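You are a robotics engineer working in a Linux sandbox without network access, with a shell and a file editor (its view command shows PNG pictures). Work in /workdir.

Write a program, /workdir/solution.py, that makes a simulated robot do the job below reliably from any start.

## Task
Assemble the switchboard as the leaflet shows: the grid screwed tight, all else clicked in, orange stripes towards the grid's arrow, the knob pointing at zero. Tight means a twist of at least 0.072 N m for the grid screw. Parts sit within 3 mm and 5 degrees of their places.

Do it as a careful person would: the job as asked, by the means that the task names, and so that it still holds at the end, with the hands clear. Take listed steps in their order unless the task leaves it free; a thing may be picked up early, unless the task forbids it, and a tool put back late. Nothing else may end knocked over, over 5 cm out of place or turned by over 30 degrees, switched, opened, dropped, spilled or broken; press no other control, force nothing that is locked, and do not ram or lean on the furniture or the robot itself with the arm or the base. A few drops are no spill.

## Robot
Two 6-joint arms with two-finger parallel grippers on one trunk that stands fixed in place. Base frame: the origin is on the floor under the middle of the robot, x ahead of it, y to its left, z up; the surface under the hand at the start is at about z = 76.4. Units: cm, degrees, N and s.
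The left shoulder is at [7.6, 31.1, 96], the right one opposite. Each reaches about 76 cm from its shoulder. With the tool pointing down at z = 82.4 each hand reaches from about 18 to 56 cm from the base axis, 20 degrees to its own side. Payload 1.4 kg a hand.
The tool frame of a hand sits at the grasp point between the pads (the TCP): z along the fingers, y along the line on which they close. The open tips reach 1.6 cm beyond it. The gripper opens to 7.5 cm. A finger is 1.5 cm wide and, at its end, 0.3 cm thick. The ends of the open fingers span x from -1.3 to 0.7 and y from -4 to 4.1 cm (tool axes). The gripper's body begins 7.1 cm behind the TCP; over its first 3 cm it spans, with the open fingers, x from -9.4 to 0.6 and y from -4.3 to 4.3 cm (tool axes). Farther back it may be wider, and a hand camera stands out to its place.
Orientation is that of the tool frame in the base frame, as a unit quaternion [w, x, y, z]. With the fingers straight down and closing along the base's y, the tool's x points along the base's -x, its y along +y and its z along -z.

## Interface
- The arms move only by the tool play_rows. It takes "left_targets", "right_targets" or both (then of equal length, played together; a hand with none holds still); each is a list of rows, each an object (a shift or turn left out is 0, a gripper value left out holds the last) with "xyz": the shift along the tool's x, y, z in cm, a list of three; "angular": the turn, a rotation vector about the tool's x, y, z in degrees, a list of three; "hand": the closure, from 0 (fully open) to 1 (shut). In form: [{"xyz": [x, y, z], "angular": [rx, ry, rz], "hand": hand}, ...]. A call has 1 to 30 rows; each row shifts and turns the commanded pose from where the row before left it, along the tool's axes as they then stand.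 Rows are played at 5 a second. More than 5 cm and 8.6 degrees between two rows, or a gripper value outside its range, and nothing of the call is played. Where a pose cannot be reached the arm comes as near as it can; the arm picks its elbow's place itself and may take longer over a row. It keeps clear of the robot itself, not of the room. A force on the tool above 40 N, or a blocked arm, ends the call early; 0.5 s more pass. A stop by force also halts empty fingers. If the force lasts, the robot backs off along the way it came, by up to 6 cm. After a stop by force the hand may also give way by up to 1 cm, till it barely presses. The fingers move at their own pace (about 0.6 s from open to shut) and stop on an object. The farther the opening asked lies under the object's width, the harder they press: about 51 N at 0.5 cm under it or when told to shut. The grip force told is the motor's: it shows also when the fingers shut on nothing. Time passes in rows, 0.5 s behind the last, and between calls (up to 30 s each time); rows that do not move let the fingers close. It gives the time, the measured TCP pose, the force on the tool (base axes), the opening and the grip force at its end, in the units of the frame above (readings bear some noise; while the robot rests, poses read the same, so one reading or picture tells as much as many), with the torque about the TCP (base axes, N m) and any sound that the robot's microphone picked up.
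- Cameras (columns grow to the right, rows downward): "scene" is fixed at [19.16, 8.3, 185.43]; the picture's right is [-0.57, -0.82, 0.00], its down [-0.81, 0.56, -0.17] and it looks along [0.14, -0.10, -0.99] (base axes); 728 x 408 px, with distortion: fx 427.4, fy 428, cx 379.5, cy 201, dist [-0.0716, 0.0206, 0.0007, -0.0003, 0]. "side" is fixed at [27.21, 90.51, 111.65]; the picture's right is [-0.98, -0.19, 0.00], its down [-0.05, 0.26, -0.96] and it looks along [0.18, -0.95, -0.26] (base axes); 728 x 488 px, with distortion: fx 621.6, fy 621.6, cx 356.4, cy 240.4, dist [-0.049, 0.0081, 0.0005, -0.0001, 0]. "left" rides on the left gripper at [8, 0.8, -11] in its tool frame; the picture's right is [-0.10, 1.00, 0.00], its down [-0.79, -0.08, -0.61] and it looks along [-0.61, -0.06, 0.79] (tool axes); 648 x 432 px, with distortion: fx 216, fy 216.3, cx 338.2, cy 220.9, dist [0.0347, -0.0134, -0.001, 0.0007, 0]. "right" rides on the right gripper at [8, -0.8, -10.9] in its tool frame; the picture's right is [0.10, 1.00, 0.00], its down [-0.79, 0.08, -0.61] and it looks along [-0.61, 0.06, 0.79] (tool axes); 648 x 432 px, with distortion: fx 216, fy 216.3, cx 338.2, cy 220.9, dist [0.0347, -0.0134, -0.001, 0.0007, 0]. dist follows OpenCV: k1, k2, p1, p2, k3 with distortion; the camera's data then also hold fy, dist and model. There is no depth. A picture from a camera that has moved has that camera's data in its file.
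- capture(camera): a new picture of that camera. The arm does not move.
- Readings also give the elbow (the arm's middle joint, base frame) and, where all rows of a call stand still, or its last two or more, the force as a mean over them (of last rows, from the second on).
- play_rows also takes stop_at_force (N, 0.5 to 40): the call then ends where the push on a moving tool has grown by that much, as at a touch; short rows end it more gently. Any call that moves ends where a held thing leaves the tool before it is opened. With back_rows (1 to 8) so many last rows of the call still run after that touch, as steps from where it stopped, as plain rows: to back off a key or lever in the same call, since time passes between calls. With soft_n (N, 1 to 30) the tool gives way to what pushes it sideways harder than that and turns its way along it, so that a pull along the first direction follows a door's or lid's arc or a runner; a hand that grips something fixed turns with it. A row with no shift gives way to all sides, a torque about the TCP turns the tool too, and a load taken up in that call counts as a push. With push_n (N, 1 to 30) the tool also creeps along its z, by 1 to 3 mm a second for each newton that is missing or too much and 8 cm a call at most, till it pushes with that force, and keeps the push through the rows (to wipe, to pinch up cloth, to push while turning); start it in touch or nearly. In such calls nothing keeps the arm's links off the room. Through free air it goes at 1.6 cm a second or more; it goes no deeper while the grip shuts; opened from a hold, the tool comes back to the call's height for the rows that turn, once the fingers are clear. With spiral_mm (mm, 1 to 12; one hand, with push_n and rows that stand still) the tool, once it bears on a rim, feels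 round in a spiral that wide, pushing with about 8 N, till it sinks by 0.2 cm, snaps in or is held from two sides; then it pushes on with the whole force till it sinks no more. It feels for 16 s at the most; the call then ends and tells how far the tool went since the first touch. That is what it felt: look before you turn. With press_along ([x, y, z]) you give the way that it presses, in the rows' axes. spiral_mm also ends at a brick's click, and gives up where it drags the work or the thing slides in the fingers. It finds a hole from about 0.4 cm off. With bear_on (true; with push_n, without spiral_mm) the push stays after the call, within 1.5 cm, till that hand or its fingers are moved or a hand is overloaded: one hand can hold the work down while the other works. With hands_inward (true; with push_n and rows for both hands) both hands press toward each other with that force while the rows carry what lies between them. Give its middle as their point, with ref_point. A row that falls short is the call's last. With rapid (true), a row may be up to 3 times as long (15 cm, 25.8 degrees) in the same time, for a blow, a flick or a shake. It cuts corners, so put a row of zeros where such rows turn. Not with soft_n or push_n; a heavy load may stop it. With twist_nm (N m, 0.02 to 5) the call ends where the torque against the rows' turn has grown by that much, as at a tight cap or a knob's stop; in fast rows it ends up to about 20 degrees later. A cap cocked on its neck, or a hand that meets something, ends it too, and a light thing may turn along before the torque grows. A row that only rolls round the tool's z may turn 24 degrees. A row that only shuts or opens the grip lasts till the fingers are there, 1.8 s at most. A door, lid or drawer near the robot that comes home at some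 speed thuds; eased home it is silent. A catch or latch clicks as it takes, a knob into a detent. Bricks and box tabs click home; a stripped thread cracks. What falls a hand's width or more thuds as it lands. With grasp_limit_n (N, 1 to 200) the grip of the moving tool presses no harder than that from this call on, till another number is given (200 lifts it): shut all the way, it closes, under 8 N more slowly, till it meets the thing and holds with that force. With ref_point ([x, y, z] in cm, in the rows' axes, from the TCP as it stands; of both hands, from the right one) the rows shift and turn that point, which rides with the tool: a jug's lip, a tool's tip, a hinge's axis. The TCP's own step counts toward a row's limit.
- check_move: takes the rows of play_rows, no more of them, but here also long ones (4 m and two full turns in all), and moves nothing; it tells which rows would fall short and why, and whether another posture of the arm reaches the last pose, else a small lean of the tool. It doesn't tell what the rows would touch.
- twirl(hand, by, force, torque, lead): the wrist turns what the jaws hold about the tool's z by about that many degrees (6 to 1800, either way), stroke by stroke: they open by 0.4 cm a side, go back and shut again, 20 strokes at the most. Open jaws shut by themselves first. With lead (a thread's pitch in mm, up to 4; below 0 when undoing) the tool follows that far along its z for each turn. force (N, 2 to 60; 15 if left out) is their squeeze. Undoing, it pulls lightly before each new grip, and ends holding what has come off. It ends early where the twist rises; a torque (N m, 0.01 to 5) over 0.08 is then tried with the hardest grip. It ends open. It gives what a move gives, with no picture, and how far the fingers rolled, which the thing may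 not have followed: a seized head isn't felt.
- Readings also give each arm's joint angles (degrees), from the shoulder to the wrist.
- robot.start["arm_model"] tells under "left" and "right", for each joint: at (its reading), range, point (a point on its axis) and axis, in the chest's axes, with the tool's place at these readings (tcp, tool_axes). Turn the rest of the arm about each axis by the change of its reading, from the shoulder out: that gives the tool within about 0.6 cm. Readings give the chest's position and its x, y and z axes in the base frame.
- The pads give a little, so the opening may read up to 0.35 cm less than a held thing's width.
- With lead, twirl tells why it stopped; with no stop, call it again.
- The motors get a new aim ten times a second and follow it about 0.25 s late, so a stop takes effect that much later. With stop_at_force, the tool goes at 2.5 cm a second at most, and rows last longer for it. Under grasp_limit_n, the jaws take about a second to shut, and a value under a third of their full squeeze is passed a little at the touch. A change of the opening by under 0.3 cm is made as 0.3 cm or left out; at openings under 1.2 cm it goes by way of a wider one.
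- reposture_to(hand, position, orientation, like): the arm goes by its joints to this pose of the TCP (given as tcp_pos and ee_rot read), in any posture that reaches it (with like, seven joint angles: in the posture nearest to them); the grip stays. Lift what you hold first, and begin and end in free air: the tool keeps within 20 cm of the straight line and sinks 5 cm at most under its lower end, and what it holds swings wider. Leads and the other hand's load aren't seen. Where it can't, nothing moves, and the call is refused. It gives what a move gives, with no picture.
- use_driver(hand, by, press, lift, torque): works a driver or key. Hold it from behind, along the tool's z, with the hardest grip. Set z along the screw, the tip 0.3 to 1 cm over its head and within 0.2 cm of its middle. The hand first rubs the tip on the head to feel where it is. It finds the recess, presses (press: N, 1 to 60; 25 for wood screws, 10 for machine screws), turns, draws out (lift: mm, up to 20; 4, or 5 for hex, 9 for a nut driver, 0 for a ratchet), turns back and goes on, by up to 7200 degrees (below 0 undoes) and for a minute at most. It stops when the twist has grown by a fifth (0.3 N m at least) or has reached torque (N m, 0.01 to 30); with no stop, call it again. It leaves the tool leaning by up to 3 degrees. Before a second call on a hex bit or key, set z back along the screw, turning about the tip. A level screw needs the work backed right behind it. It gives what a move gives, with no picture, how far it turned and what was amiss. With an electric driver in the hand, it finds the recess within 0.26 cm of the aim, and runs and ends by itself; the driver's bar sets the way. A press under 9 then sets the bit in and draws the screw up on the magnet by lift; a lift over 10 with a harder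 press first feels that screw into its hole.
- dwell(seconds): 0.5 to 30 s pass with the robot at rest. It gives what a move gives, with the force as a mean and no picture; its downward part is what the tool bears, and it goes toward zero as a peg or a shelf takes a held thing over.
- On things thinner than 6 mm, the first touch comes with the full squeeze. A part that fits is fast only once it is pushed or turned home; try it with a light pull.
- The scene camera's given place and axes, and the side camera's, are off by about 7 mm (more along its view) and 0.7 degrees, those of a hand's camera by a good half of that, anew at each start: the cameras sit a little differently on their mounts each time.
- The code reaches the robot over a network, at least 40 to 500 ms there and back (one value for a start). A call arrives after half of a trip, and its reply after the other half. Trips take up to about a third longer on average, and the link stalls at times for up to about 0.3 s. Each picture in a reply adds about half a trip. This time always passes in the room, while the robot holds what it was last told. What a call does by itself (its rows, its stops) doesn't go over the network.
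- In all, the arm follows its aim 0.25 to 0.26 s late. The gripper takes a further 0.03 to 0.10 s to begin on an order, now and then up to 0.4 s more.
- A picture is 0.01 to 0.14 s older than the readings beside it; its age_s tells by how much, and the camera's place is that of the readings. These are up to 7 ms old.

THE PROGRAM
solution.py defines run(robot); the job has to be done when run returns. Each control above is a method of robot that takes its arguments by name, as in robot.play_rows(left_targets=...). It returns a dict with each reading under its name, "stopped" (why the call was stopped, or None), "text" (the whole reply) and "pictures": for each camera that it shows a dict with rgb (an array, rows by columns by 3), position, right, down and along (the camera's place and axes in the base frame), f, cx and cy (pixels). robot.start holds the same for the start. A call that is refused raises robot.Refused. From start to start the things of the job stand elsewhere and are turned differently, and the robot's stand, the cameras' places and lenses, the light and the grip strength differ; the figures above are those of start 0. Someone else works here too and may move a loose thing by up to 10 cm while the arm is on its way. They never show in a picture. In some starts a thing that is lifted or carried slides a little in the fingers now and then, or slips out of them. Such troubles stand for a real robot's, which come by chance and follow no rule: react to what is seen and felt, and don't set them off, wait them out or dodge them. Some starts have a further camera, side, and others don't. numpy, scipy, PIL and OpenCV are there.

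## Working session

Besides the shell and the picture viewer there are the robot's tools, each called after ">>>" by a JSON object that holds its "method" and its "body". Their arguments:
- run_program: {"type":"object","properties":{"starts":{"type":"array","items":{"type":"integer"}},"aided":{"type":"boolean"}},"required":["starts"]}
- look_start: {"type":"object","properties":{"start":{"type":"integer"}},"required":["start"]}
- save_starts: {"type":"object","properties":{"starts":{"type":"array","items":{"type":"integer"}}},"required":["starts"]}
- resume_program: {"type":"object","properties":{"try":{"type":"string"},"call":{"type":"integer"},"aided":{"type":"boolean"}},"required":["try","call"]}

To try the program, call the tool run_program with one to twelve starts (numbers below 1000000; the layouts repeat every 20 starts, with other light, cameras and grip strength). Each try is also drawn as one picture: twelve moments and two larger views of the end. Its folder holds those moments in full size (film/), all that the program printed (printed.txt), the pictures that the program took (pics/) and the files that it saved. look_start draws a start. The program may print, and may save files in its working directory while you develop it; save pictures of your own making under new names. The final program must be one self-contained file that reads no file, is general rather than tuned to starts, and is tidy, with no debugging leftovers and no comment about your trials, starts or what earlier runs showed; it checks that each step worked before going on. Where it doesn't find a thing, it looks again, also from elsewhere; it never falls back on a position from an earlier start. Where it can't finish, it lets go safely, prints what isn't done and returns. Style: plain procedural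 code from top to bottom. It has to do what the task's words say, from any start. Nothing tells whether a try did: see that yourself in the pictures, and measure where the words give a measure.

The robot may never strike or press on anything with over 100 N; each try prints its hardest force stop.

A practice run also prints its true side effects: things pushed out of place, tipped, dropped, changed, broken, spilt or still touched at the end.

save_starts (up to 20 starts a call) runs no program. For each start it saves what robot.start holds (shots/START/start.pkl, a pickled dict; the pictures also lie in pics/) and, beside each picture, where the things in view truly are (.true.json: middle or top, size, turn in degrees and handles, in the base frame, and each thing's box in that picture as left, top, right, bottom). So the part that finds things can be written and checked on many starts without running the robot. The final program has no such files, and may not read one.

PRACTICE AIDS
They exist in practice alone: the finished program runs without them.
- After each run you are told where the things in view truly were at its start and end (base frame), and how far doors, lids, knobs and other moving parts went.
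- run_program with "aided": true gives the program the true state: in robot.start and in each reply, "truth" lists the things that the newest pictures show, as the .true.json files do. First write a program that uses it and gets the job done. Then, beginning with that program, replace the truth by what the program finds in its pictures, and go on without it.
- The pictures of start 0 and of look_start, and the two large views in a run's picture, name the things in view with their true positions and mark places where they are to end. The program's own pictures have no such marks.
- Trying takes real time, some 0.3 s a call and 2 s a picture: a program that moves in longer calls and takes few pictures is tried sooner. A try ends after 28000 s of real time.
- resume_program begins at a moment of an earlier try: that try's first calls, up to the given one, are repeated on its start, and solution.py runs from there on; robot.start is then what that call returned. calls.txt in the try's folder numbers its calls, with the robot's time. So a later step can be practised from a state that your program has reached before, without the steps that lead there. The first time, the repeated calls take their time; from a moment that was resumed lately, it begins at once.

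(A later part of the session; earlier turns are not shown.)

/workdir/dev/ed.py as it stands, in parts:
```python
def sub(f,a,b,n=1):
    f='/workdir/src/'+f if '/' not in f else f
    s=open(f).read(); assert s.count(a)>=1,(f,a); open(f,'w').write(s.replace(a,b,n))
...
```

```bash
cd /workdir; cat src/h_find.py
```

```text
# ---------------------------------------------------------------- telling from colours what lies where
# A tone is a paint as it looks on a top face (even index) or on a side face (odd index).

TO_TONE = np.array([[1 / 3, 1 / 3, 1 / 3], [1, -1, 0], [0, 1, -1]])
TONES = (COLOURS @ TO_TONE.T)[:, None] + [(0, 0, 0), (-0.42, 0.07, 0.08)]
TONE_LEEWAYS = np.hypot(LEEWAYS[:, None], [(0, 0, 0), (0.045, 0.2, 0.25)])
TONES[PAINT["steel"]], TONE_LEEWAYS[PAINT["steel"]] = TONES[PAINT["steel"], 0] + (0, 0.02, 0.02), LEEWAYS[PAINT["steel"]]
TONES, TONE_LEEWAYS = TONES.reshape(-1, 3).astype(np.float32), TONE_LEEWAYS.reshape(-1, 3).astype(np.float32)


def tone_of(paint, normal):
    return 2 * paint + (normal[..., 2] < 0.55)


def spots_of(rows, columns):
    return np.stack(np.meshgrid(columns, rows), -1).reshape(-1, 2)


def balance(view):
    """Take out the camera's colour cast and the uneven light, by what the board and the cloth look like."""
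    rows, columns = (np.arange(4, size, 9) for size in view.rgb.shape[:2])
    paint = cast(view.robot + scenery(), view.pose[:3, 3], sight_lines(view, spots_of(rows, columns)))[2]
    off = (np.log(view.rgb[np.ix_(rows, columns)].reshape(-1, 3) + 6) - COLOURS[paint]) @ TO_TONE.T
    grounds = [some for some in (paint == PAINT["wood"], paint == PAINT["cloth"]) if some.sum() > 40]
    if not grounds:
        return
    usual = np.mean([np.median(off[some], axis=0) for some in grounds], axis=0)
    plain = np.any(grounds, axis=0) & (np.abs(off - usual) < (0.8, 0.08, 0.1)).all(1)
    sums = cv2.GaussianBlur(np.c_[plain * (off - usual)[:, 0], plain].reshape(len(rows), -1, 2), (0, 0), 4.5)
    light = cv2.resize(sums[..., 0] / (sums[..., 1] + 0.02), view.rgb.shape[1::-1])[..., None]
    view.rgb = np.maximum((view.rgb + 6) * np.exp(-light - inv(TO_TONE) @ usual) - 6, 0).astype(np.float32)


def evidence(view, bodies, window=None, stride=1):
    """For each tone and pixel: how much better the tone explains the pixel than the bodies known to be there."""
    size = np.array(view.rgb.shape[1::-1])
    low, high = (np.zeros(2, int), size) if window is None else np.clip(np.rint(window).astype(int), 0, size)
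    columns, rows = (np.arange(min(a, c - 2), max(b, min(a, c - 2) + 2), stride) for a, b, c in zip(low, high, size))
    rays = sight_lines(view, spots_of(rows, columns))
    depth, which, paint, normal = cast(view.robot + bodies, view.pose[:3, 3], rays)
    rgb = cv2.GaussianBlur(view.rgb, (0, 0), 0.5 * stride)[np.ix_(rows, columns)] + 6
    light, red, green = np.moveaxis(np.log(rgb) @ TO_TONE.T.astype(np.float32), -1, 0)
    grain = (1.2 * np.exp(-light)) ** 2
    tones, (hue, brighter, darker) = TONES.T[:, :, None, None], TONE_LEEWAYS.T[:, :, None, None]
    step = light - tones[0]
    likeness = np.exp(-0.5 * ((step / np.where(step > 0, brighter, darker)) ** 2
                              + ((red - tones[1]) ** 2 + 0.6 * (green - tones[2]) ** 2) / (hue ** 2 + grain)))
    known, expected = tone_of(paint, normal).reshape(light.shape), np.zeros_like(light)
    near = np.ones((1 + 2 * (2 // stride),) * 2, np.uint8)
    for tone in np.unique(known):
        alike = likeness[tone]
        if tone == 2 * PAINT["cloth"]:
            alike = np.maximum(alike, 0.6 * likeness[2 * PAINT["leaf"]])
        expected = np.maximum(expected, alike * cv2.dilate(np.uint8(known == tone), near))
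    border = cv2.morphologyEx(np.uint8(known // 2), cv2.MORPH_GRADIENT, np.ones((3, 3), np.uint8)) > 0
    gains = np.log((likeness + 0.08) / (np.maximum(expected, 0.15 * border) + 0.08))
    ground, cloth, dark = (cv2.erode(np.uint8(np.isin(known // 2, [PAINT[name] for name in names])), near) > 0
                           for names in (("wood", "cloth", "gold"), ("cloth",), ("black", "brass", "hole")))
    grey = np.clip((0.052 - red + 0.31 * green) / 0.022, -2, 2) - cloth * np.clip((green - 0.1) / 0.02, 0, 4)
    spot = cv2.morphologyEx(cv2.morphologyEx(light, cv2.MORPH_CLOSE, near), cv2.MORPH_TOPHAT, np.ones((21, 21), np.uint8))
    shine = np.clip(np.minimum((spot - 0.27) / 0.08, grey + 1.5), -2, 2)
    gains[2 * PAINT["steel"]:][:2] = np.select([ground, dark], [grey, shine], 0.5 * gains[2 * PAINT["steel"]])
    blind = np.isin(paint, (PAINT["other"], PAINT["paper"])) | (which < len(view.robot))
    gains[:, cv2.dilate(np.uint8(blind.reshape(light.shape)), near) > 0] = 0
    return Record(view=view, low=np.array([columns[0], rows[0]]), stride=stride, gains=gains,
                  depth=depth.reshape(light.shape).astype(np.float32), rays=rays.reshape(light.shape + (3,)))


def window_round(view, point, radius):
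    corners = project(view, point + radius * lattice((-1, 1), (-1, 1), (-0.7, 0.7)))
    return np.array([corners.min(0) - 3, corners.max(0) + 3])


def spread_directions(count):
    height, angle = np.linspace(-1, 1, 2 * count + 1)[1::2], np.arange(count) * np.pi * (3 - np.sqrt(5))
    return np.c_[np.sqrt(1 - height ** 2)[:, None] * np.c_[np.cos(angle), np.sin(angle)], height]


DIRECTIONS = spread_directions(120)


def skin_of(shape, count=700):
    """Points spread over a solid's surface, with their normals, areas and paints, and from where each one shows."""
    if hasattr(shape, "skin"):
        return shape.skin
    hulls, found = [ConvexHull(part.corners) for part in shape.pieces], []
    cell = sum(hull.area for hull in hulls) / count
    for part, hull in zip(shape.pieces, hulls):
        triangles = hull.points[hull.simplices]
        areas = np.cumsum(norm(np.cross(triangles[:, 1] - triangles[:, 0], triangles[:, 2] - triangles[:, 0]), axis=1)) / 2
        index = np.arange(max(30, int(areas[-1] / cell)))
        at = np.searchsorted(areas, (index + 0.5) / len(index) * areas[-1])
        shares = (index[:, None] * (0.754878, 0.569840) + 0.5) % 1
        shares = np.where(shares.sum(1, keepdims=True) > 1, 1 - shares, shares)
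        points = triangles[at, 0] + np.einsum("nk,nkj->nj", shares, triangles[at, 1:] - triangles[at, :1])
        found.append(np.c_[points, hull.equations[at, :3], np.full((len(at), 2), (areas[-1] / len(at), part.paint))])
    found, body = np.vstack(found), [Record(shape=shape, pose=np.eye(4))]
    outside = found[:, :3] + 0.015 * found[:, 3:6]
    shows = np.array([cast(body, 100 * way, outside - 100 * way)[0] > 1 for way in DIRECTIONS])
    keep = np.random.default_rng(0).permutation(np.flatnonzero(shows.any(0)))
    found = found[keep].astype(np.float32)
    shape.skin = Record(point=found[:, :3], normal=found[:, 3:6], area=found[:, 6], paint=found[:, 7].astype(int),
                        shows=shows[:, keep] | (DIRECTIONS @ found[:, 3:6].T < 0.1))
    return shape.skin


def support(shape, frames, evidences, share=1.0):
    """For each pose of the solid: the evidence summed over the pixels that it would cover, and how many they are."""
    skin = skin_of(shape)
    some = slice(int(len(skin.point) * share))
    total, covered = np.zeros(len(frames)), np.zeros(len(frames))
    tone = 2 * skin.paint[some] + (frames[:, 2, :3].astype(np.float32) @ skin.normal[some].T < 0.55)
    for each in evidences:
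        to_camera = (inv(each.view.pose) @ frames).astype(np.float32)
        local = np.swapaxes(to_camera[:, :3, :3] @ skin.point[some].T + to_camera[:, :3, 3:], 1, 2)
        eye = -np.einsum("nij,ni->nj", to_camera[:, :3, :3], to_camera[:, :3, 3])
        facing = np.maximum(eye @ skin.normal[some].T - (skin.normal * skin.point).sum(1)[some], 0)
        depth = np.maximum(local[..., 2], 2)
        column, row = np.moveaxis(np.rint((pixels(each.view, local) - each.low) / each.stride).astype(int), -1, 0)
        height, width = each.depth.shape
        inside = (column >= 0) & (column < width) & (row >= 0) & (row < height) & (depth > 2)
        at = np.where(inside, row * width + column, 0)
        shows = skin.shows[((eye - shape.middle) @ DIRECTIONS.T).argmax(1), some]
        area = (inside & shows & (depth < each.depth.ravel()[at] + 0.4)) * facing * skin.area[some] / depth ** 3
        area *= each.view.focal.prod() / share
        total += (area * each.gains.ravel()[tone * (height * width) + at]).sum(1)
        covered += area.sum(1)
    return total, covered


# How each kind can lie: the turns from upright about its own x and y.
SIDES, ENDS, OVER = [(90, 0, 0), (-90, 0, 0)], [(0, 90, 0), (0, -90, 0)], [(180, 0, 0)]
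RESTS = {kind: [turn(vector) for vector in [(0, 0, 0)] + others] for kinds, others in (
    (("box", "grid", "plate", "driver"), []),
    (("rocker", "indicator", "fuse", "socket", "regulator"), SIDES + OVER + ENDS),
    (("knob",), SIDES[:1] + OVER)) for kind in kinds}


def relief(bodies, centre, radius, cell, spread=1):
    """A function that tells how high the bodies reach at places round the centre, within so many cells."""
    steps, eye = np.arange(-radius, radius, cell), np.r_[centre[:2], 5000.0]
    depth = cast(bodies, eye, lattice(steps, steps, [TABLE_Z - eye[2]]))[0]
    heights = cv2.dilate((eye[2] + (TABLE_Z - eye[2]) * depth).reshape(len(steps), -1), np.ones((spread, spread)))

    def height_at(places):
        index = np.clip(np.rint((places[..., :2] - centre[:2] + radius) / cell).astype(int), 0, len(steps) - 1)
        return heights[index[..., 0], index[..., 1]]

    return height_at


def laid_down(shape, middles, axes, height_at):
    """Poses of the solid with its middle over these places, let down till it touches."""
    feet = np.vstack([shape.corners[::1 + len(shape.corners) // 40], skin_of(shape).point[:40]]) - shape.middle
    feet = feet @ np.swapaxes(axes, 1, 2)
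    heights = (height_at(middles[:, None, :2] + feet[..., :2]) - feet[..., 2]).max(1)
    return poses(np.c_[middles[:, :2], heights] - axes @ shape.middle, axes)


def rough_poses(body, seed, evidences, height_at):
    """Of many resting poses round the seed: the best upright one, and the best few with another rest or yaw."""
    shape, rests = body.shape, np.array(RESTS[body.kind])
    steps = shape.radius * (np.linspace(-0.45, 0.45, 4) if shape.radius < 6 else np.linspace(-0.7, 0.7, 12))
    rest, yaw, x, y = lattice(range(len(rests)), range(0, 360, 15), steps, steps).T
    axes, skin = turns(2, yaw) @ rests[rest.astype(int)], skin_of(shape)
    bulk = np.average(skin.point, axis=0, weights=skin.area) - shape.middle
    frames = laid_down(shape, seed[:2] + np.c_[x, y] - (axes @ bulk)[:, :2], axes, height_at)
    total, best = support(shape, frames, evidences, 0.2)[0], []
    for allowed in (rest == 0, True, True, True)[:2 + len(rests) // 2]:
        at = np.where(allowed, total, -np.inf).argmax()
        best.append(frames[at])
        total[(rest == rest[at]) & ((np.abs(wrap(yaw - yaw[at])) < 50) | (body.kind == "knob"))] = -np.inf
    return best


def polish(body, frame, evidences, height_at, doubts, rounds=6, count=120, share=0.5):
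    """Move a resting pose till it has the most support. Returns it, its support and the pixels covered."""
    shape, random = body.shape, np.random.default_rng(0)
    mean, spread, middle = np.zeros(6), np.diag(doubts), carry(frame, shape.middle)
    for _ in range(rounds):
        twists = mean + np.vstack([np.zeros(6), random.normal(size=(count, 6)) @ spread.T])
        axes = Rotation.from_rotvec(np.radians(twists[:, 3:])).as_matrix() @ frame[:3, :3]
        frames = laid_down(shape, middle + twists[:, :3], axes, height_at)
        frames[:, 2, 3] += twists[:, 2]
        total, covered = support(shape, frames, evidences, share)
        tilt = np.abs(axes[:, 2] @ np.array(RESTS[body.kind])[:, 2].T).max(1)
        order = np.argsort(covered.mean() * (twists[:, 2] ** 2 + 1.5 * (1 - tilt)) - total)
        best = twists[order[:count // 8]]
        mean, spread = best.mean(0), root_of(0.8 * np.cov(best.T) + 0.25 * spread @ spread.T)
    total, covered = support(shape, frames[order[:1]], evidences)
    return Record(kind=body.kind, shape=shape, pose=frames[order[0]], total=total[0], covered=covered[0])


def best_poses(body, seed, evidences, height_at):
    """The best supported pose near the seed, and the upright one too if it is not far behind."""
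    tilt = 0.3 if body.shape.radius > 6 else 6
    doubts = np.array([min(0.15 * body.shape.radius, 0.9)] * 2 + [0.1, tilt, tilt, 7])
    found = [polish(body, frame, evidences, height_at, doubts, 4, 64, 0.35)
             for frame in rough_poses(body, seed, evidences, height_at)]
    best = max(found, key=lambda each: each.total)
    kept = [best] + found[:1] * int(best.pose[2, 2] < 0.9 and found[0].total > 0.7 * best.total)
    return [polish(body, each.pose, evidences, height_at, 0.5 * doubts) for each in kept if each.total > 0]


def seeds_of(wanted, evidences, count):
    """The places where the most of the wanted bodies' paints shows unexplained."""
    radius = np.mean([body.shape.radius for body in wanted])
    paints = np.unique(np.concatenate([body.shape.paints for body in wanted]))
    cell, corner = min(0.4, radius / 4), np.array([5.0, -75.0])
    heap, seen = np.zeros((2, int(88 / cell), int(150 / cell)), np.float32)
    for each in evidences:
        gain = each.gains[np.r_[2 * paints, 2 * paints + 1]].max(0)
        depth = np.minimum(each.depth, 200) + min(0.45 * radius, 1.6) / np.minimum(each.rays[..., 2], -0.2)
        cells = ((each.view.pose[:2, 3] + each.rays[..., :2] * depth[..., None] - corner) / cell).astype(int)
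        near = depth < 45 if radius > 1 else depth * norm(each.rays, axis=-1) < 31
        good = (gain != 0) & near & ((cells >= 0) & (cells < heap.shape)).all(-1)
        np.add.at(heap, tuple(cells[good].T), np.maximum(gain[good] - 0.5, 0))
        np.add.at(seen, tuple(cells[good].T), 1)
    heap, seen = (cv2.GaussianBlur(each, (0, 0), 0.42 * radius / cell) for each in (heap, seen))
    heap, seeds = heap / (seen + 0.25), []
    while len(seeds) < count and heap.max() > 0.05:
        row, column = np.unravel_index(heap.argmax(), heap.shape)
        seeds.append(np.r_[corner + cell * (np.array([row, column]) + 0.5), BOARD_Z + 0.3 * min(radius, 4)])
        cv2.circle(heap, (int(column), int(row)), int(1.15 * radius / cell), 0, -1)
    return seeds


def covered_by(body, each):
    """The pixels of an evidence that the body would cover, with its depth and tone at each."""
    rays, eye = each.rays.reshape(-1, 3), each.view.pose[:3, 3]
    near = np.flatnonzero(norm(np.cross(unit(rays), middle_of(body) - eye), axis=1) < body.shape.radius)
    depth, _, paint, normal = cast([body], eye, rays[near])
    met = depth < each.depth.ravel()[near] + 0.4
    return near[met], depth[met], tone_of(paint, normal)[met]


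def exact_support(body, evidences):
    """Like support, but pixel by pixel, so that small markings tell."""
    total, covered = 0.0, 0
    for each in evidences:
        at, _, tone = covered_by(body, each)
        total += each.gains.reshape(len(TONES), -1)[tone, at].sum() * each.stride ** 2
        covered += len(at) * each.stride ** 2
    return total, covered


def explain(evidences, body):
    """What a body that has been found covers is no evidence for others."""
    for each in evidences:
        mask = np.zeros(each.depth.shape, np.uint8)
        mask.ravel()[covered_by(body, each)[0]] = 1
        each.gains[:, cv2.dilate(mask, np.ones((3, 3), np.uint8)) > 0] = 0


def fit_outline(body, views, others, doubts):
    """Refine a body's pose from its edges in pictures whose cameras' poses are known. Returns the share found."""
    start, pivot, root, state = body.pose, middle_of(body), np.diag(doubts), np.zeros(6)
    marks = [(view, edge_points(view, [body], view.robot + others, 4)) for view in views]
    marks, found = [(view, each) for view, each in marks if len(each.body)], []
    for reach in (4, 3, 2) if marks else ():
        measured = []
        for view, each in marks:
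            local, spots, across = place_marks(view, [body], each)
            measured.append(edge_responses(view, spots, across, each.step, reach)
                            + (mark_slopes(view, local, across, pivot) @ root,))
        state, _, found = best_move(*map(np.concatenate, zip(*measured)), state, reach / 3)
        body.pose = nudged(start, root @ state, pivot)
    return np.sum(found) / (len(found) + 3)


def pose_doubts(body):
    tilt = 0.3 if body.shape.radius > 6 else 7 if body.kind == "screw" else 3
    return np.array([0.2, 0.2, 0.08, tilt, tilt, max(tilt, 12 / body.shape.radius)])


VARIANTS = dict(grid=(180,), rocker=(180,), socket=(90, 180, 270), regulator=(90, 180, 270), knob=range(8, 360, 8))


def turned_right(offer, evidences, others, height_at):
    """Of the poses that share the offer's outline, the one that its markings speak for."""
    views, variants = [each.view for each in evidences], []
    fit_outline(offer, views, others, pose_doubts(offer))
    frames = [offer.pose] + [nudged(offer.pose, np.r_[0, 0, 0, 180 * offer.pose[:3, 0]], middle_of(offer))] * (offer.kind == "knob")
    for frame, yaw in itertools.product(frames, (0, *VARIANTS.get(offer.kind, ()))):
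        variant = Record(kind=offer.kind, shape=offer.shape, pose=frame @ flat(0, 0, 0, yaw))
        if offer.kind in ("rocker", "socket", "regulator"):
            variant = polish(offer, variant.pose, evidences, height_at, pose_doubts(offer) * (1.5, 1.5, 1, 1, 1, 1), 5, 80)
            fit_outline(variant, views, others, pose_doubts(offer))
        variant.total, variant.covered = exact_support(variant, evidences)
        variants.append(variant)
    best = max(variants, key=lambda variant: variant.total + 4 * variant.pose[2, 2] * np.sqrt(offer.covered) * (offer.kind == "knob"))
    best.share = fit_outline(best, views, others, pose_doubts(offer))
    return best


def screw_cover(middles, axes, sunk, eyes, rays, fat):
    """How much of each pixel the screws would cover. Against wood they look slimmer than against black."""
    distance, sight = norm(middles - eyes, axis=1, keepdims=True), unit(middles - eyes)
    across = unit(np.cross(sight, axes + 1e-4))
    along = np.cross(across, sight)
    a, b = (np.float32(way * distance) @ rays.T for way in (along, across))
    sine, cosine = (np.abs(np.float32(way * axes).sum(1, keepdims=True)) for way in (along, sight))
    outside = []
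    for radius, middle, half in ((0.35, 0.54, 0.19), (0.14, sunk / 2, 0.74 - sunk / 2)):
        flatness = np.maximum(cosine, 0.3)
        past = np.maximum(np.abs(a - middle * sine) - half * sine + radius * (flatness - cosine), 0) / flatness
        reach = np.hypot(past, b) + 1e-6
        outside.append((reach - radius) * reach / (np.hypot(past / flatness, b) + 1e-6))
    return 0.5 - 0.5 * np.tanh((np.minimum(*outside) - fat) * 175 / np.float32(distance))


def screw_frames(states):
    """Screws' poses about their middles, from the place, the height of the lowest point, the tilt and the yaw."""
    sine, cosine = np.abs(np.sin(np.radians(states[:, 3]))), np.cos(np.radians(states[:, 3]))
    rise = np.maximum(0.8 * cosine + 0.17 * sine, 0.4 * sine - np.minimum(0.4 * cosine, 0.8 * cosine))
    return poses(states[:, :3] + np.outer(rise, UP), turns(2, states[:, 4]) @ turns(1, states[:, 3]))


def grey_patches(point, evidences, leeway):
    """For each picture: the camera's pose, the sight lines that pass near the point unhindered,
    and how steel-grey each looks."""
    patches = []
    for each in evidences:
        rays, gain = unit(each.rays.reshape(-1, 3)), each.gains[2 * PAINT["steel"]].ravel()
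        line, free = point - each.view.pose[:3, 3], (each.depth * norm(each.rays, axis=-1)).ravel()
        near = (norm(np.cross(rays, line), axis=1) < 1.7) & (gain != 0) & (free > norm(line) - leeway)
        patches.append((each.view.pose, np.float32(rays[near]), 0.5 + gain[near] / 4))
    return patches


def screw_misfit(frames, shifts, patches, fat=0.0):
    """Cover less greyness, for screws' poses about their middles and two sideways shifts of each camera."""
    sunk = 0.65 * (frames[0, 2, 2] > 0.99 and frames[0, 2, 3] < BOARD_Z + 1)
    return np.hstack([screw_cover(frames[:, :3, 3], frames[:, :3, 2], sunk,
                                  camera[:3, 3] + shifts[:, 2 * k:2 * k + 2] @ camera[:3, :2].T, rays, fat) - grey
                      for k, (camera, rays, grey) in enumerate(patches)])


def fit_screw(frames_of, start, patches, camera_doubt, fat=0.0):
    """Fit a screw whose pose follows from a few numbers, each in units of its doubt."""
    count, grey = len(start), np.concatenate([patch[2] for patch in patches])
    state = np.r_[start, np.zeros(2 * len(patches))]
    for _ in range(9):
        states = state + 0.02 * np.eye(len(state) + 1, len(state), -1)
        frames = frames_of(states[:, :count])
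        miss = screw_misfit(frames, camera_doubt * states[:, count:], patches, fat) / 0.6
        slopes = (miss[1:] - miss[0]) / 0.02
        state = state - np.linalg.solve(slopes @ slopes.T + 1.5 * np.eye(len(state)), slopes @ miss[0] + state)
    shape, cover = SHAPES["screw"], 0.6 * miss[0] + grey
    return Record(kind="screw", shape=shape, pose=frames[0] @ pose(-shape.middle), cost=miss[0] @ miss[0] + state @ state,
                  covered=cover.sum(), total=4 * cover @ (grey - 0.25),
                  share=cover @ grey / (cover @ cover + (1 - cover) @ np.maximum(2 * grey - 1, 0) + 3))


def screw_at(seed, evidences, height_at):
    """The screw that best fits the grey outlines near the seed: lying, on its head, leaning, or in the strip."""
    patches, steps, starts, found = grey_patches(seed, evidences, 1.2), np.linspace(-0.5, 0.5, 5), [], []
    for tilt, lowest, leeway in ((78, 0, 2), (180, 0, 2), (40, -0.6, 15), (115, 0.6, 15)):
        states = lattice(seed[0] + steps, seed[1] + steps, [0], [tilt], range(0, 360, 360 if tilt == 180 else 20))
        states[:, 2] = height_at(screw_frames(states) @ (0, 0, lowest, 1))
        misses = screw_misfit(screw_frames(states), np.zeros((1, 2 * len(patches))), patches)
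        starts.append((states[(misses ** 2).sum(1).argmin()], (1, 1, 0.06, leeway, 50), 1 + leeway / 70))
    starts += [(np.r_[hole, 0, 0], (0.12, 0.12, 0.05, 1, 1), 0.7)
               for hole in carry(world.things[0].pose, STRIP_HOLES) if norm(hole - seed) < 1.3]
    for start, doubts, odds in starts:
        found.append(fit_screw(lambda states: screw_frames(start + states * doubts), np.zeros(5), patches, 0.06))
        found[-1].cost *= odds
    return min(found, key=lambda each: each.cost)


def refit_screw(screw, view):
    """The screw as one more picture shows it. In the fingers it may have slid and tipped."""
    head, middle = carry(screw.pose, (0, 0, 1.4)), middle_of(screw)
    patches = grey_patches(middle, [evidence(view, scenery([screw]), window_round(view, middle, 2.4))], 0.55)
    held, tip_shows = screw.holder is not None, angle_between(screw.pose[:3, 2], view.pose[:3, 3] - head) > 20
    axes = np.diag((0.09, 0.09, 0.07, 1, 1, 4 * tip_shows))
    if held:
        axes = both_axes(tool_of(screw.holder)) * (0.1, 0.02, 0.1, 2 * tip_shows, 4 * tip_shows, 0.5 * tip_shows)

    def frames_of(states):
        twists = states @ axes.T
        spins = Rotation.from_rotvec(np.radians(twists[:, 3:])).as_matrix()
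        return poses(head + twists[:, :3] + spins @ (middle - head), spins @ screw.pose[:3, :3])

    starts = lattice((0, -3, 3), [0], [0], [0], (0, -2, 2), [0])[:9 if held else 1]
    return min((fit_screw(frames_of, start, patches, 0.015, 0.075 * held) for start in starts), key=lambda each: each.cost)


def convincing(offer):
    return offer.share > (0.2 if offer.kind == "driver" else 0.35) and offer.total > 0.25 * offer.covered + 3 * np.sqrt(offer.covered) + 5


def offers_at(seed, wanted, evidences, bodies):
    """The best pose near the seed for each of the wanted kinds, from the pictures that show the most there."""
    probe = Record(shape=SHAPES["knob"], pose=pose(seed))
    near = [each for each in evidences if in_picture(each.view, carry(inv(each.view.pose), seed), -20)]
    near = sorted(near, key=lambda each: -np.count_nonzero(each.gains[0].ravel()[covered_by(probe, each)[0]]))[:3]
    height_at = relief([body for body in bodies if body is not SHELF], seed,
                       2 + 1.8 * max(body.shape.radius for body in wanted), 0.2)
    if near and wanted[0].kind == "screw":
        offers = [screw_at(seed, near, height_at)]
        return [offer for offer in offers if convincing(offer)]
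    offers = [offer for body in {body.kind: body for body in wanted}.values() if near
              for offer in best_poses(body, seed, near, height_at) if offer.total > 0.2 * offer.covered]
    least = 0.5 * max((offer.total for offer in offers), default=0)
    offers = [turned_right(offer, near, bodies, height_at) for offer in offers if offer.total > least]
    return [offer for offer in offers if convincing(offer)]


def search(wanted, evidences, bodies, seeds):
    """Where the wanted bodies lie, as pairs of a body and its find, shared out so as to have the most support."""
    sites = []
    for seed in seeds:
        for offer in offers_at(seed, wanted, evidences, bodies):
            same = [site for site in sites if norm(middle_of(site[0]) - middle_of(offer)) < max(0.75 * offer.shape.radius, 1)]
            same[0].append(offer) if same else sites.append([offer])
        if sum(max(offer.share for offer in site) > 0.7 for site in sites) >= len(wanted):
            break
    best = [[max((offer for offer in site if offer.kind == body.kind), key=worth, default=None) for site in sites]
            for body in wanted]
    table = np.array([[worth(offer) for offer in row] for row in best]).reshape(len(wanted), -1)
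    return [(wanted[a], best[a][b]) for a, b in zip(*linear_sum_assignment(-table)) if best[a][b] is not None]


def worth(offer):
    return 0 if offer is None else offer.total * offer.share
```

```bash
cd /workdir; cat src/i_look.py; cat dev/t44.py; cat src/l_run.py
```

```text
# ---------------------------------------------------------------- looking at things, and looking for them

LEVEL = np.array([1, 1, 0.1, 0.3, 0.3, 6])
SLIP = np.array([0.8, 0.04, 0.5, 1.5, 7, 1.5])
LOOKALIKES = (("rocker", "indicator", "fuse"), ("socket", "regulator"))
OVERVIEW = ((0, 4), (-2, 27), (-12, -8), (-8, -28), (8, -18))


def things_of(*kinds):
    return [thing for thing in world.things if thing.kind in kinds]


def find_board(view):
    """The pose of the rectangle of the board's size that is the most wood-coloured against its surroundings."""
    x, y = np.meshgrid(np.arange(-5, 95, 0.5), np.arange(-75, 75, 0.5), indexing="ij")
    points = np.stack([x, y, np.full_like(x, BOARD_Z)], -1)
    colour = np.log(sample(view.rgb, project(view, points)) + 6)
    shown, yellow = in_picture(view, carry(inv(view.pose), points)), colour[..., 1] - colour[..., 2]
    yellow = shown * (np.clip(yellow - np.percentile(yellow[shown], 25), 0, 0.24) - 0.12)
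    x_near, y_near = np.meshgrid(*[np.arange(-46, 46.1, 0.5)] * 2, indexing="ij")
    best = []
    for yaw in np.arange(-20, 20.1, 1.0):
        along = np.stack([x_near, y_near], -1) @ turn((0, 0, yaw))[:2, :2]
        out = (np.abs(along) - SHAPES["board"].high[:2]).max(-1)
        mask = np.clip(-out, -0.5, 0.5) * np.where(out > -3, out < 2.5, 0.15)
        score = cv2.filter2D(yellow.astype(np.float32), -1, mask.astype(np.float32), borderType=cv2.BORDER_CONSTANT)
        best.append((score.max(), x.ravel()[score.argmax()], y.ravel()[score.argmax()], BOARD_Z, yaw))
    score, *place = max(best)
    return flat(*place) if score > 30 else None


def found_share(view, group):
    """Fit a group of things to the picture: for each the count of edge points and the share of them that was found."""
    return dict(zip(group, zip(*fit_things(view, group)))) if group else {}


def overall(shares):
    count, share = np.reshape(list(shares), (-1, 2)).T
    return count.sum(), count @ share / max(count.sum(), 1)


def fit_afresh(view, group):
    """Fit a group that shows poorly, once as it is and once as if it had slid, and keep the better, or neither."""
    memory, outcomes = remember(), []
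    for slack in (0, 0.4, 1):
        restore(memory)
        loosen(group[0], slack * (0.8 * LEVEL if group[0].holder is None else SLIP))
        for part in group[1:]:
            loosen(part, 0.12 * slack * LEVEL)
        shares = found_share(view, group)
        outcomes.append((overall(shares.values())[1] - 0.08 * np.sqrt(slack), shares, remember()))
        if outcomes[-1][0] > 0.72:
            break
    score, shares, state = max(outcomes, key=lambda outcome: outcome[0])
    restore(state if score > 0.42 else memory)
    return shares if score > 0.42 else {thing: (count, 0) for thing, (count, _) in shares.items()}


def refine(view, ignore=()):
    """Refine all poses by a picture. view.seen and view.missed list what showed as it should, and what did not."""
    things = [thing for thing in scenery(ignore)[:-3]
              if thing.holder in (None, view.hand) and thing.kind not in ("driver", "screw")]
    groups = [[thing for thing in family(root) if thing in things] for root in things if root.host is None]
    for root, *_ in groups:
        loosen(root, 0.015 * LEVEL if root.holder is None else 0.06 * SLIP)
    memory, view.shares = remember(), found_share(view, things)
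    counts = [overall(view.shares[thing] for thing in group) for group in groups]
    poor = [(count, group) for group, (count, share) in zip(groups, counts)
            if count >= 8 and share < 0.64 or any(view.shares[thing][0] > 150 and view.shares[thing][1] < 0.6 for thing in group)]
    if poor:
        restore(memory)
        view.shares.update(found_share(view, [thing for thing in things if not any(thing in group for _, group in poor)]))
    for count, group in sorted(poor, key=lambda each: -each[0]):
        if count >= 45 or group[0].holder is not None:
            view.shares.update(fit_afresh(view, group))
    view.seen = [thing for thing, (count, share) in view.shares.items() if count >= 8 and share > 0.38]
    view.missed = [thing for thing, (count, share) in view.shares.items() if count >= 30 and share <= 0.38]


def look(hand, ignore=()):
    view = take_view(hand)
    refine(view, ignore)
    return view


def look_at(point, distance, earlier=(), ignore=()):
    """Bring a camera to where it sees the point, unlike the earlier views if it can, and look."""
    lines, offers = [unit(point - view.pose[:3, 3]) for view in earlier], []
    for hand in world.hands:
        cost, tool = viewpoint(hand, point, distance, lines)
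        cost += 0.8 * hand.parked + norm(point - hand.shoulder[:3, 3]) / 12 + 5 * (hand.held is not None)
        offers.append((cost, hand, tool))
    _, hand, tool = min(offers, key=lambda offer: offer[0])
    if tool is not None:
        travel(hand, tool, None if hand.held else FULL_OPENING)
    view = look(hand, ignore)
    balance(view)
    return view


def whole(thing):
    """A thing and all that sits in it, as one body."""
    parts = family(thing)
    shape = thing.shape if len(parts) == 1 else solid(*[
        piece(carry(inv(thing.pose) @ part.pose, each.corners), list(PAINTS)[each.paint])
        for part in parts for each in part.shape.pieces])
    return Record(kind=thing.kind, shape=shape, thing=thing)


def take_find(thing, offer):
    """Box and plate look the same either way round; they count as facing the way they did."""
    flip = thing.kind in ("box", "plate") and offer.pose[:3, 0] @ thing.pose[:3, 0] < 0
    put(thing, offer.pose @ flat(0, 0, 0, 180 * flip), 0.7 * pose_doubts(offer))


def find_in(views, things):
    """Search the pictures for those of the things that are lost, the large ones first."""
    evidences = [evidence(view, scenery(), stride=1 if things[0].kind == "screw" else 2) for view in views]
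    for kinds in (["box"], ["grid"], ["plate"], ["driver"], sum(LOOKALIKES, ()), ["knob"], ["screw"]):
        wanted = [whole(thing) for thing in things if thing.lost and thing.kind in kinds]
        if wanted:
            for body, offer in search(wanted, evidences, scenery(), seeds_of(wanted, evidences, len(wanted) + 7)):
                take_find(body.thing, offer)
                explain(evidences, offer)
    return not any(thing.lost and thing.kind != "driver" for thing in things)


def lose(thing):
    for part in family(thing):
        part.lost = True


def seek(things, near=None):
    """Look for things: round a point first, then all over the board, then from close by."""
    board, tiny = world.things[0], things[0].kind == "screw"
    for thing in things:
        lose(thing)
    tours = [([carry(board.pose, (*spot, 0)) for spot in OVERVIEW], 29)] * (not tiny)
    tours += [([carry(board.pose, (x, y, 0)) for y in ys], 20)
              for x, ys in ((14, (10, -6, -22)), (-2, (-30, -14, 2)), (-16, (2, -16, -34)), (6, (20, 34)), (-14, (34, 18)))]
    if near is not None:
        tours = [([near, near], 18 if tiny else 26)] * 2 + tours
    earlier = []
    for points, distance in tours:
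        for point in points:
            earlier.append(look_at(point, distance, earlier if point is near else ()))
        if find_in(earlier[-len(points):], things):
            return True
    return False


def inspect(thing):
    """Look at a loose thing closely from two sides and settle how it lies. Tells whether it is there."""
    views, middle, body = [], middle_of(thing), whole(thing)
    for _ in range(2):
        views.append(look_at(middle, 14 + body.shape.radius, views, ignore=family(thing)))
    others, stride = scenery(family(thing)), 1 + (body.shape.radius > 6)
    evidences = [evidence(view, others, window_round(view, middle, body.shape.radius + 2.5), stride) for view in views]
    rivals = [Record(kind=kind, shape=SHAPES[kind]) for kinds in LOOKALIKES if thing.kind in kinds for kind in kinds]
    seeds = seeds_of([body], evidences, 1) if thing.kind == "screw" else []
    offers = offers_at(seeds[0] if seeds else middle, rivals or [body], evidences, others)
    best = max((offer for offer in offers if offer.kind == thing.kind), key=worth, default=None)
    if best is None or best.share < 0.45 or best.total < 0.93 * max(offer.total for offer in offers):
        return False
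    take_find(thing, best)
    return True


def sight(hand, part):
    """Look from where the hand is and refine the poses; tells whether the part shows about where it was thought."""
    world.view = view = look(hand)
    if part.kind != "screw":
        return part in view.seen
    balance(view)
    found = refit_screw(part, view)
    hidden, held = found.covered < 30, part.holder is not None
    if found.share > (0.65 if held else 0.5) and not hidden:
        part.pose, part.grip = found.pose, inv(tool_of(hand)) @ found.pose
    return found.share > 0.5 or hidden or held


def faces_right(part, view):
    """Whether the picture shows the part's markings where they are thought to be, rather than on another side."""
    balance(view)
    evidences = [evidence(view, scenery([part]), window_round(view, middle_of(part), part.shape.radius + 1))]
    totals = [exact_support(Record(shape=part.shape, pose=part.pose @ flat(0, 0, 0, yaw)), evidences)[0]
              for yaw in (0, *(range(20, 341, 20) if part.kind == "knob" else [180]))]
    return part.kind not in VARIANTS or totals[0] > max(totals[1:]) - 10


def get_ready():
    """Find the board and the box, and learn from pictures of them how each arm and camera is off."""
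    for hand in world.hands:
        park(hand)
    frame = find_board(make_view(world.robot.capture(camera="scene")["pictures"]["scene"]))
    for hand in world.hands:
        if frame is None:
            travel(hand, pointing((42, 0.3 * hand.shoulder[1, 3], 112), 0, -15), FULL_OPENING)
            frame = find_board(take_view(hand))
    if frame is None:
        return False
    add_thing("board", frame, (1.3, 1.3, 0.01, 0.03, 0.03, 1.2))
    for kind in ("box", "grid", "plate", "driver", "knob", "screw", "screw") + 3 * ("rocker",) + sum(LOOKALIKES, ()):
        add_thing(kind, frame, np.zeros(6)).lost = True
    box, point = world.things[1], carry(frame, (-5, 0, 0))
    for hand in sorted(world.hands, key=lambda hand: norm(hand.shoulder[:3, 3] - point)):
        views = []
        for distance in (25, 22, 24, 20, 26, 23):
            _, tool = viewpoint(hand, point, distance, [unit(point - view.pose[:3, 3]) for view in views])
            if tool is None or not travel(hand, tool, FULL_OPENING):
                continue
            if not hand.calibrated:
                hand.calibrated = calibrate_camera(hand)
            views.append(take_view(hand))
            balance(views[-1])
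            if box.lost and find_in(views[-1:], [box]):
                put(box, box.pose, (2.5, 2.5, 0.02, 0.05, 0.05, 4))
                fit_things(views[-1], [box])
            views[-1] = look(hand)
            if sum(box in view.seen and world.things[0] in view.seen for view in views) >= 3 and hand.calibrated:
                break
    return not box.lost
# t44.py RUN START n n : replay the screw search; draws the steel evidence
from env import *
import env
d=glob.glob(f'/workdir/runs/{sys.argv[1]}*start{sys.argv[2]}')[0]
views=[load_pk(f'{d}/p{int(n):03d}.pk') for n in sys.argv[3:]]; [world_from(v) for v in views]
for t in things_of('screw'): t.lost=True
for v in views: balance(v)
E=[evidence(v,scenery()) for v in views]; W=[whole(t) for t in things_of('screw')]; ims=[]
S=seeds_of(W,E,9)
for s in S: print(s[:2].round(1),[(middle_of(o).round(1).tolist(),round(o.total),round(o.covered),round(o.share,2)) for o in offers_at(s,W,E,scenery())])
for v,e in zip(views,E):
    im=np.clip(v.rgb[...,::-1]*1.2,0,255).astype('u1'); g=e.gains[2*PAINT['steel']]; im[g>.5]=im[g>.5]//2+np.uint8((0,127,0))
    for s in S: cv2.circle(im,tuple(project(v,s).astype(int).tolist()),14,(255,0,0),1)
    ims.append(im)
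tile(ims,2)


# ---------------------------------------------------------------- the job

def lay_out_seats():
    """Note for each part what it goes into and where, as the leaflet shows; returns the steps in their order."""
    box, grid, plate, knob, regulator = (things_of(kind)[0] for kind in ("box", "grid", "plate", "knob", "regulator"))
    rockers = sorted(things_of("rocker"), key=lambda part: norm(middle_of(part) - middle_of(box)))
    screws = things_of("screw")
    seats = [(grid, box, (0, 0, 3.1)), (screws[0], grid, (0, 7.8, -0.2)), (screws[1], grid, (0, -7.8, -0.2))]
    seats += [(part, grid, (3.9, y, -0.88)) for part, y in zip(rockers, (5.2, 2.6, 0, -2.6))]
    seats += [(things_of(kind)[0], grid, (x, y, -0.88)) for kind, x, y in (
        ("fuse", -3.9, 0), ("indicator", 3.9, -5.2), ("socket", -3.9, 3.9), ("regulator", -3.9, -3.9))]
    seats += [(knob, regulator, (0, 0, 2.8)), (plate, grid, (0, 0, -0.07))]
    for part, base, place in seats:
        part.base, part.seat = base, flat(*place)
    return [seat[0] for seat in seats]


def assemble():
    """Does the leaflet's steps in their order. Returns what is left undone, or None."""
    if not get_ready():
        return "anything: the board with the box was not found"
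    board, screws = world.things[0], things_of("screw")
    seek([thing for thing in world.things if thing.lost and thing.kind != "screw"])
    seek(screws, carry(board.pose, (15.5, -7, 0)))
    parts = lay_out_seats()
    for part in parts:
        if not fit_part(part):
            return "the %s and all steps after it" % part.kind
        if part is screws[1] and not all(tighten(screw) for screw in screws):
            return "the tightening of the screws and all steps after it"
    plate = parts[-1]
    return None if plate in look_at(middle_of(plate), 24).seen else "the plate does not show in its place"


def run(robot):
    meet_robot(robot)
    undone = assemble()
    for hand in world.hands:
        if not hand.parked:
            park(hand)
    print("Not done: " + undone if undone else "The switchboard is assembled.")
```

```bash
cd /workdir; cat src/b_models.py | head -110
```

```text
# ---------------------------------------------------------------- the kit
# Each part's frame has its origin in the middle of its underside, x towards the arrow and z up.

TABLE_Z, BOARD_Z = 76.4, 77.3
D = dict(bx=7.75, by=9.35, bz=3.6, bw=0.35, bf=0.3, bl=0.6, blz=3.1, py=7.8, pr=0.65, pz=3.1, pz0=1.6, ph=0.26,
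         gx=7.3, gy=8.9, gt=0.52, hx=0.65, hy=5.0, hz=1.28, r0=1.86, r1=5.94, sy=6.4, dv=0.1, pitch=2.6, gh=0.335, gpy=7.8, a0=6.38, a1=7.15, ay=0.75,
         mbx=2.0, mby=0.12, mbz=1.4, mz=2.7, mx=2.3, my=1.24, mwy=2.55,
         plx=8.15, ply=9.75, pt=1.75, pr0=1.58, pr1=6.25, pwy=6.55, phx=0.7, phy=5.95, pth=0.4, pz2=2.62,
         rx=2.0, ry=1.05, rz1=3.27, rz0=2.73, ox0=1.2, ox1=1.8, oy=0.75, ot=0.05,
         ix=1.2, iy=0.8, iz=3.1, fx=1.6, fy=0.7, fz=3.2, s0=1.05, s0r=0.37, s1x=-0.88, s1y=0.98, s1r=0.26,
         shr=0.3, shz=3.6, sx0=1.68, sx1=2.15, sy0=0.7, sy1=2.22, kr=1.35, kz=1.4, k0=0.2, k1=1.16, kw=0.11,
         cr=0.4, cz=1.2, cs=0.17, ct=1.6, st0=12.3, st1=14.75, sty0=-11.0, sty1=-3.0, stz=0.55, bdx=17, bdy=38)


def box_shape():
    w, X, Y, Z = D['bw'], D['bx'], D['by'], D['bz']
    pieces = [slab(7.5, 9.1, 0, D['bf'], "white")]
    for s in (-1, 1):
        pieces += [rounded_bar(-X, X, Y, s, Y - w, w, 0, Z, "white"),
                   block(s * (X - w), s * X, w - Y, Y - w, 0, Z, "white"),
                   block(s * (X - w - D['bl']), s * (X - w), w - Y, Y - w, 0, D['blz'], "white"),
                   disc(0, s * D['py'], D['pr'], D['pz0'], D['pz'], "brass"), disc(0, s * D['py'], D['ph'], D['pz'], D['pz'] + 0.01, "hole")]
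    return solid(*pieces)


def grid_shape():
    t, r0, r1, sy, py, h, X, Y = D['gt'], D['r0'], D['r1'], D['sy'], D['gpy'], D['gh'], D['gx'], D['gy']
    pieces = [slab(r0, sy, 0, t, "black"), slab(D['hx'], D['hy'], t, D['hz'], "black"),
              prism([(D['a0'], D['ay']), (D['a0'], -D['ay']), (D['a1'], 0)], t, t + 0.02, "white")]
    for s in (-1, 1):
        pieces += [rounded_bar(-X, X, Y, s, py + h, 0.4, 0, t, "black"),
                   block(s * r1, s * X, -sy, sy, 0, t, "black"),
                   block(-X, X, s * sy, s * (py - h), 0, t, "black"),
                   block(h, X, s * (py - h), s * (py + h), 0, t, "black"),
                   block(-X, -h, s * (py - h), s * (py + h), 0, t, "black")]
    for row, y in ((1, -1.5), (1, -0.5), (1, 0.5), (1, 1.5), (-1, -0.5), (-1, 0.5)):
        pieces.append(block(row * r0, row * r1, y * D['pitch'] - D['dv'], y * D['pitch'] + D['dv'], 0, t, "black"))
    return solid(*pieces)


def plate_shape():
    t, r0, r1, wy, X, Y = D['pt'], D['pr0'], D['pr1'], D['pwy'], D['plx'], D['ply']
    u = t - D['pth']
    pieces = [slab(r0, wy, u, t, "gold"), slab(D['phx'], D['phy'], t, D['pz2'], "gold")]
    for s in (-1, 1):
        pieces += [rounded_bar(-X, X, Y, s, 9.0, 0.7, 0, t, "gold"),
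                   block(s * 7.8, s * X, -9, 9, 0, t, "gold"),
                   block(s * r1, s * 7.8, -wy, wy, u, t, "gold"), block(-7.8, 7.8, s * wy, s * 9, u, t, "gold")]
    return solid(*pieces)


def module_shape(half_y, paint, *details):
    return solid(slab(D['mbx'], half_y - D['mby'], 0, D['mbz'], "slate"), slab(D['mx'], half_y, D['mbz'], D['mz'], paint), *details)


def make_shapes():
    z = D['mz']
    top = lambda x: D['rz0'] + (D['rz1'] - D['rz0']) * (x + D['rx']) / (2 * D['rx'])
    return dict(
        table=solid(block(-60, 150, -150, 150, -5, 0, "cloth")),
        board=solid(slab(D['bdx'], D['bdy'], -0.9, 0, "wood"), block(D['st0'], D['st1'], D['sty0'], D['sty1'], 0, D['stz'], "wood"),
                    *[block(2, 14, y - 0.4, y + 0.4, 0, 0.8, "wood") for y in (16.5, 32.5)]),
        box=box_shape(), grid=grid_shape(), plate=plate_shape(),
        rocker=module_shape(D['my'], "white", piece([(x, y, h) for y in (-D['ry'], D['ry']) for x in (-D['rx'], D['rx']) for h in (z - 0.2, top(x))], "white"),
                            piece([(x, y, top(x) + d) for y in (-D['oy'], D['oy']) for x in (D['ox0'], D['ox1']) for d in (0, D['ot'])], "orange")),
        indicator=module_shape(D['my'], "white", slab(D['ix'], D['iy'], z, D['iz'], "red")),
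        fuse=module_shape(D['my'], "black", slab(D['fx'], D['fy'], z, D['fz'], "black")),
        socket=module_shape(D['mwy'], "white", disc(D['s0'], 0, D['s0r'], z, z + 0.01, "hole"), *[disc(D['s1x'], s * D['s1y'], D['s1r'], z, z + 0.01, "hole") for s in (-1, 1)]),
        regulator=module_shape(D['mwy'], "grey", disc(0, 0, D['shr'], z, D['shz'], "grey"), *[block(D['sx0'], D['sx1'], s * D['sy0'], s * D['sy1'], z, z + 0.03, "orange") for s in (-1, 1)]),
        knob=solid(piece([(x, y, h) for radius, h in ((1.35, 0), (1.35, 1.36), (1.19, 1.57)) for x, y in circle(0, 0, radius, 24)], "black"),
                   block(0.2, 1.16, -0.11, 0.11, 1.57, 1.58, "white")),
        driver=solid(*[piece([(x, y, 1.55 + z) for y, radius in ends for x, z in circle(0, 0, radius, 10)], paint)
                       for paint, *ends in (("yellow", (10.1, 1.2), (8.4, 1.6)), ("black", (8.4, 1.6), (4.8, 1.6), (2.3, 1.2)),
                                            ("yellow", (2.3, 1.2), (0.1, 1.1)), ("steel", (0.1, 0.26), (-9.8, 0.26)))]),
        screw=solid(disc(0, 0, D['cr'], D['cz'], D['ct'], "steel"), disc(0, 0, D['cs'], 0, D['cz'], "steel")),
    )


SHAPES = make_shapes()
STRIP_HOLES = np.array([(13.5, -4.8, 0), (13.5, -9.2, 0)])

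# From the board: the leaflet that leans behind it, the floor before the table, and the clutter to either side.
SURROUNDINGS = solid(piece([(x, y, z) for x, z in ((19.45, -0.9), (32, 26), (45, -0.9)) for y in (-21.2, 21.2)], "paper"),
                     piece([(x, y, z) for x, z in ((21.5, -0.9), (34, 26), (45, -0.9)) for y in (-25, 25)], "other"),
                     block(-200, -27.8, -200, 200, -2, -0.89, "other"), block(32, 200, -200, 200, -2, -0.89, "other"),
                     *[block(-28, 45, s * y, s * 200, -0.9, z, "other") for s in (-1, 1) for y, z in ((47, 5), (60, 17))])


# ---------------------------------------------------------------- the hand, in the tool's frame

FINGER_OUTLINE = np.array([(-3.6, 0, -2.78), (-2.88, 0, -1.6), (-1.74, 0, 0.17), (-1.05, 0, 0.94), (-0.44, 0, 1.61),
                           (0.58, 0.01, 1.62), (0.79, 0.19, 1.36), (0.81, 0.66, -1.4), (0.85, 1.87, -4.35)])


def finger_shape(side):
    tip = [(0.75, 0, 1.62), (0.75, 0.18, 1.5), (-0.44, 0, 1.62), (-0.44, 0.18, 1.5), (-1.74, 0, 0.17)]
    waist = [(0.82, 0, -1.4), (0.82, 0.66, -1.4), (-2.75, 0, -1.4), (-2.75, 0.66, -1.4)]
    heel = [(0.9, 0, -6.3), (0.9, 2.75, -6.3), (-5.8, 0, -6.3), (-5.8, 2.75, -6.3)]
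    return solid(*[piece(np.multiply(points, (1, side, 1)), "black") for points in (tip + waist, waist + heel)])


FINGERS = [finger_shape(1), finger_shape(-1)]
PALM = solid(block(-9.6, 1.0, -5.0, 5.0, -9.5, -6.0, "black"), disc(-4.4, 0, 3.1, -20, -9.5, "black"))
LINK = solid(disc(0, 0, 6.0, -5, 30, "other", 8))
```

```bash
cd /workdir/dev; python - <<'E'
from ed import *
sub('h_find.py','''for names in (("wood", "cloth", "gold"), ("cloth",), ("black", "brass", "hole")))''','''for names in (("wood", "cloth"), ("cloth",), ("black", "brass", "hole")))''')
sub('h_find.py','''np.select([ground, dark], [grey, shine], 0.5 * gains[2 * PAINT["steel"]])''','''np.select([ground, dark], [grey, shine], np.minimum(0.5 * gains[2 * PAINT["steel"]], 0.4))''')
E
cat ed.py; for a in "4 29 30" "15 25 26" "19 25 26"; do echo == $a; python t44.py 033 $a; cp ../v/t.png ../v/t_${a%% *}.png; done; grep -h -i "screw" ../runs/033_start4/printed.txt | head -20
```

```text
def sub(f,a,b,n=1):
    f='/workdir/src/'+f if '/' not in f else f
    s=open(f).read(); assert s.count(a)>=1,(f,a); open(f,'w').write(s.replace(a,b,n))
def func(f,name,new):
    import re
    f='/workdir/src/'+f; s=open(f).read(); m=re.search(r'^def %s\(.*?(?=^\n\n|\Z)'%name,s,re.S|re.M); assert m,name
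    open(f,'w').write(s[:m.start()]+new.strip('\n')+'\n'+s[m.end():])
== 4 29 30
[60.  -7.2] [([59.5, -6.9, 76.8], 317, 124, np.float64(0.43))]
[ 60.  -12.1] [([59.4, -12.3, 76.8], 304, 120, np.float64(0.45))]
[60.  -9.9] [([59.4, -9.6, 76.8], 317, 123, np.float64(0.43))]
[ 60.  -13.4] [([59.4, -12.9, 76.7], 282, 111, np.float64(0.51))]
[60.  -8.7] [([59.4, -9.1, 76.8], 311, 122, np.float64(0.42))]
[60.  -1.8] [([59.5, -1.9, 76.8], 385, 153, np.float64(0.44))]
[60.  -4.3] [([59.5, -3.9, 76.8], 354, 141, np.float64(0.44))]
[60.2 -0.8] [([59.5, -0.9, 76.8], 379, 154, np.float64(0.48))]
[ 59.7 -10.9] [([59.4, -11.0, 76.8], 305, 120, np.float64(0.38))]
== 15 25 26
[ 68.1 -26.2] [([67.8, -26.3, 77.7], 293, 223, np.float64(0.79))]
[ 72.  -17.6] [([71.6, -17.2, 77.5], 162, 146, np.float64(0.75))]
[ 56.5 -38. ] []
[ 67.1 -26.4] [([67.8, -26.3, 77.7], 295, 223, np.float64(0.79))]
[ 71.3 -16.8] [([71.6, -17.2, 77.5], 162, 146, np.float64(0.75))]
[ 63.7 -11.4] []
[ 62.4 -22.2] [([62.3, -21.5, 77.7], 64, 84, np.float64(0.58))]
== 19 25 26
[ 43.3 -22.5] [([42.7, -22.9, 78.2], 240, 99, np.float64(0.71))]
[ 43.5 -24. ] [([42.8, -22.9, 78.2], 238, 97, np.float64(0.73))]
[ 43.  -19.3] [([42.4, -18.5, 78.4], 195, 136, np.float64(0.59))]
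[56.3  3.6] [([56.5, 3.6, 77.3], 645, 306, np.float64(0.89))]
[ 43.  -21.5] [([42.7, -22.5, 78.1], 194, 88, np.float64(0.61))]
[58.  -2.1] [([57.7, -2.1, 77.0], 261, 150, np.float64(0.82))]
[ 42.5 -23.2] [([42.7, -22.9, 78.2], 239, 100, np.float64(0.68))]
[ 42.3 -18.5] [([42.1, -18.6, 78.1], 191, 175, np.float64(0.45))]
[ 42.3 -22.2] [([42.7, -22.8, 78.1], 223, 97, np.float64(0.72))]
```

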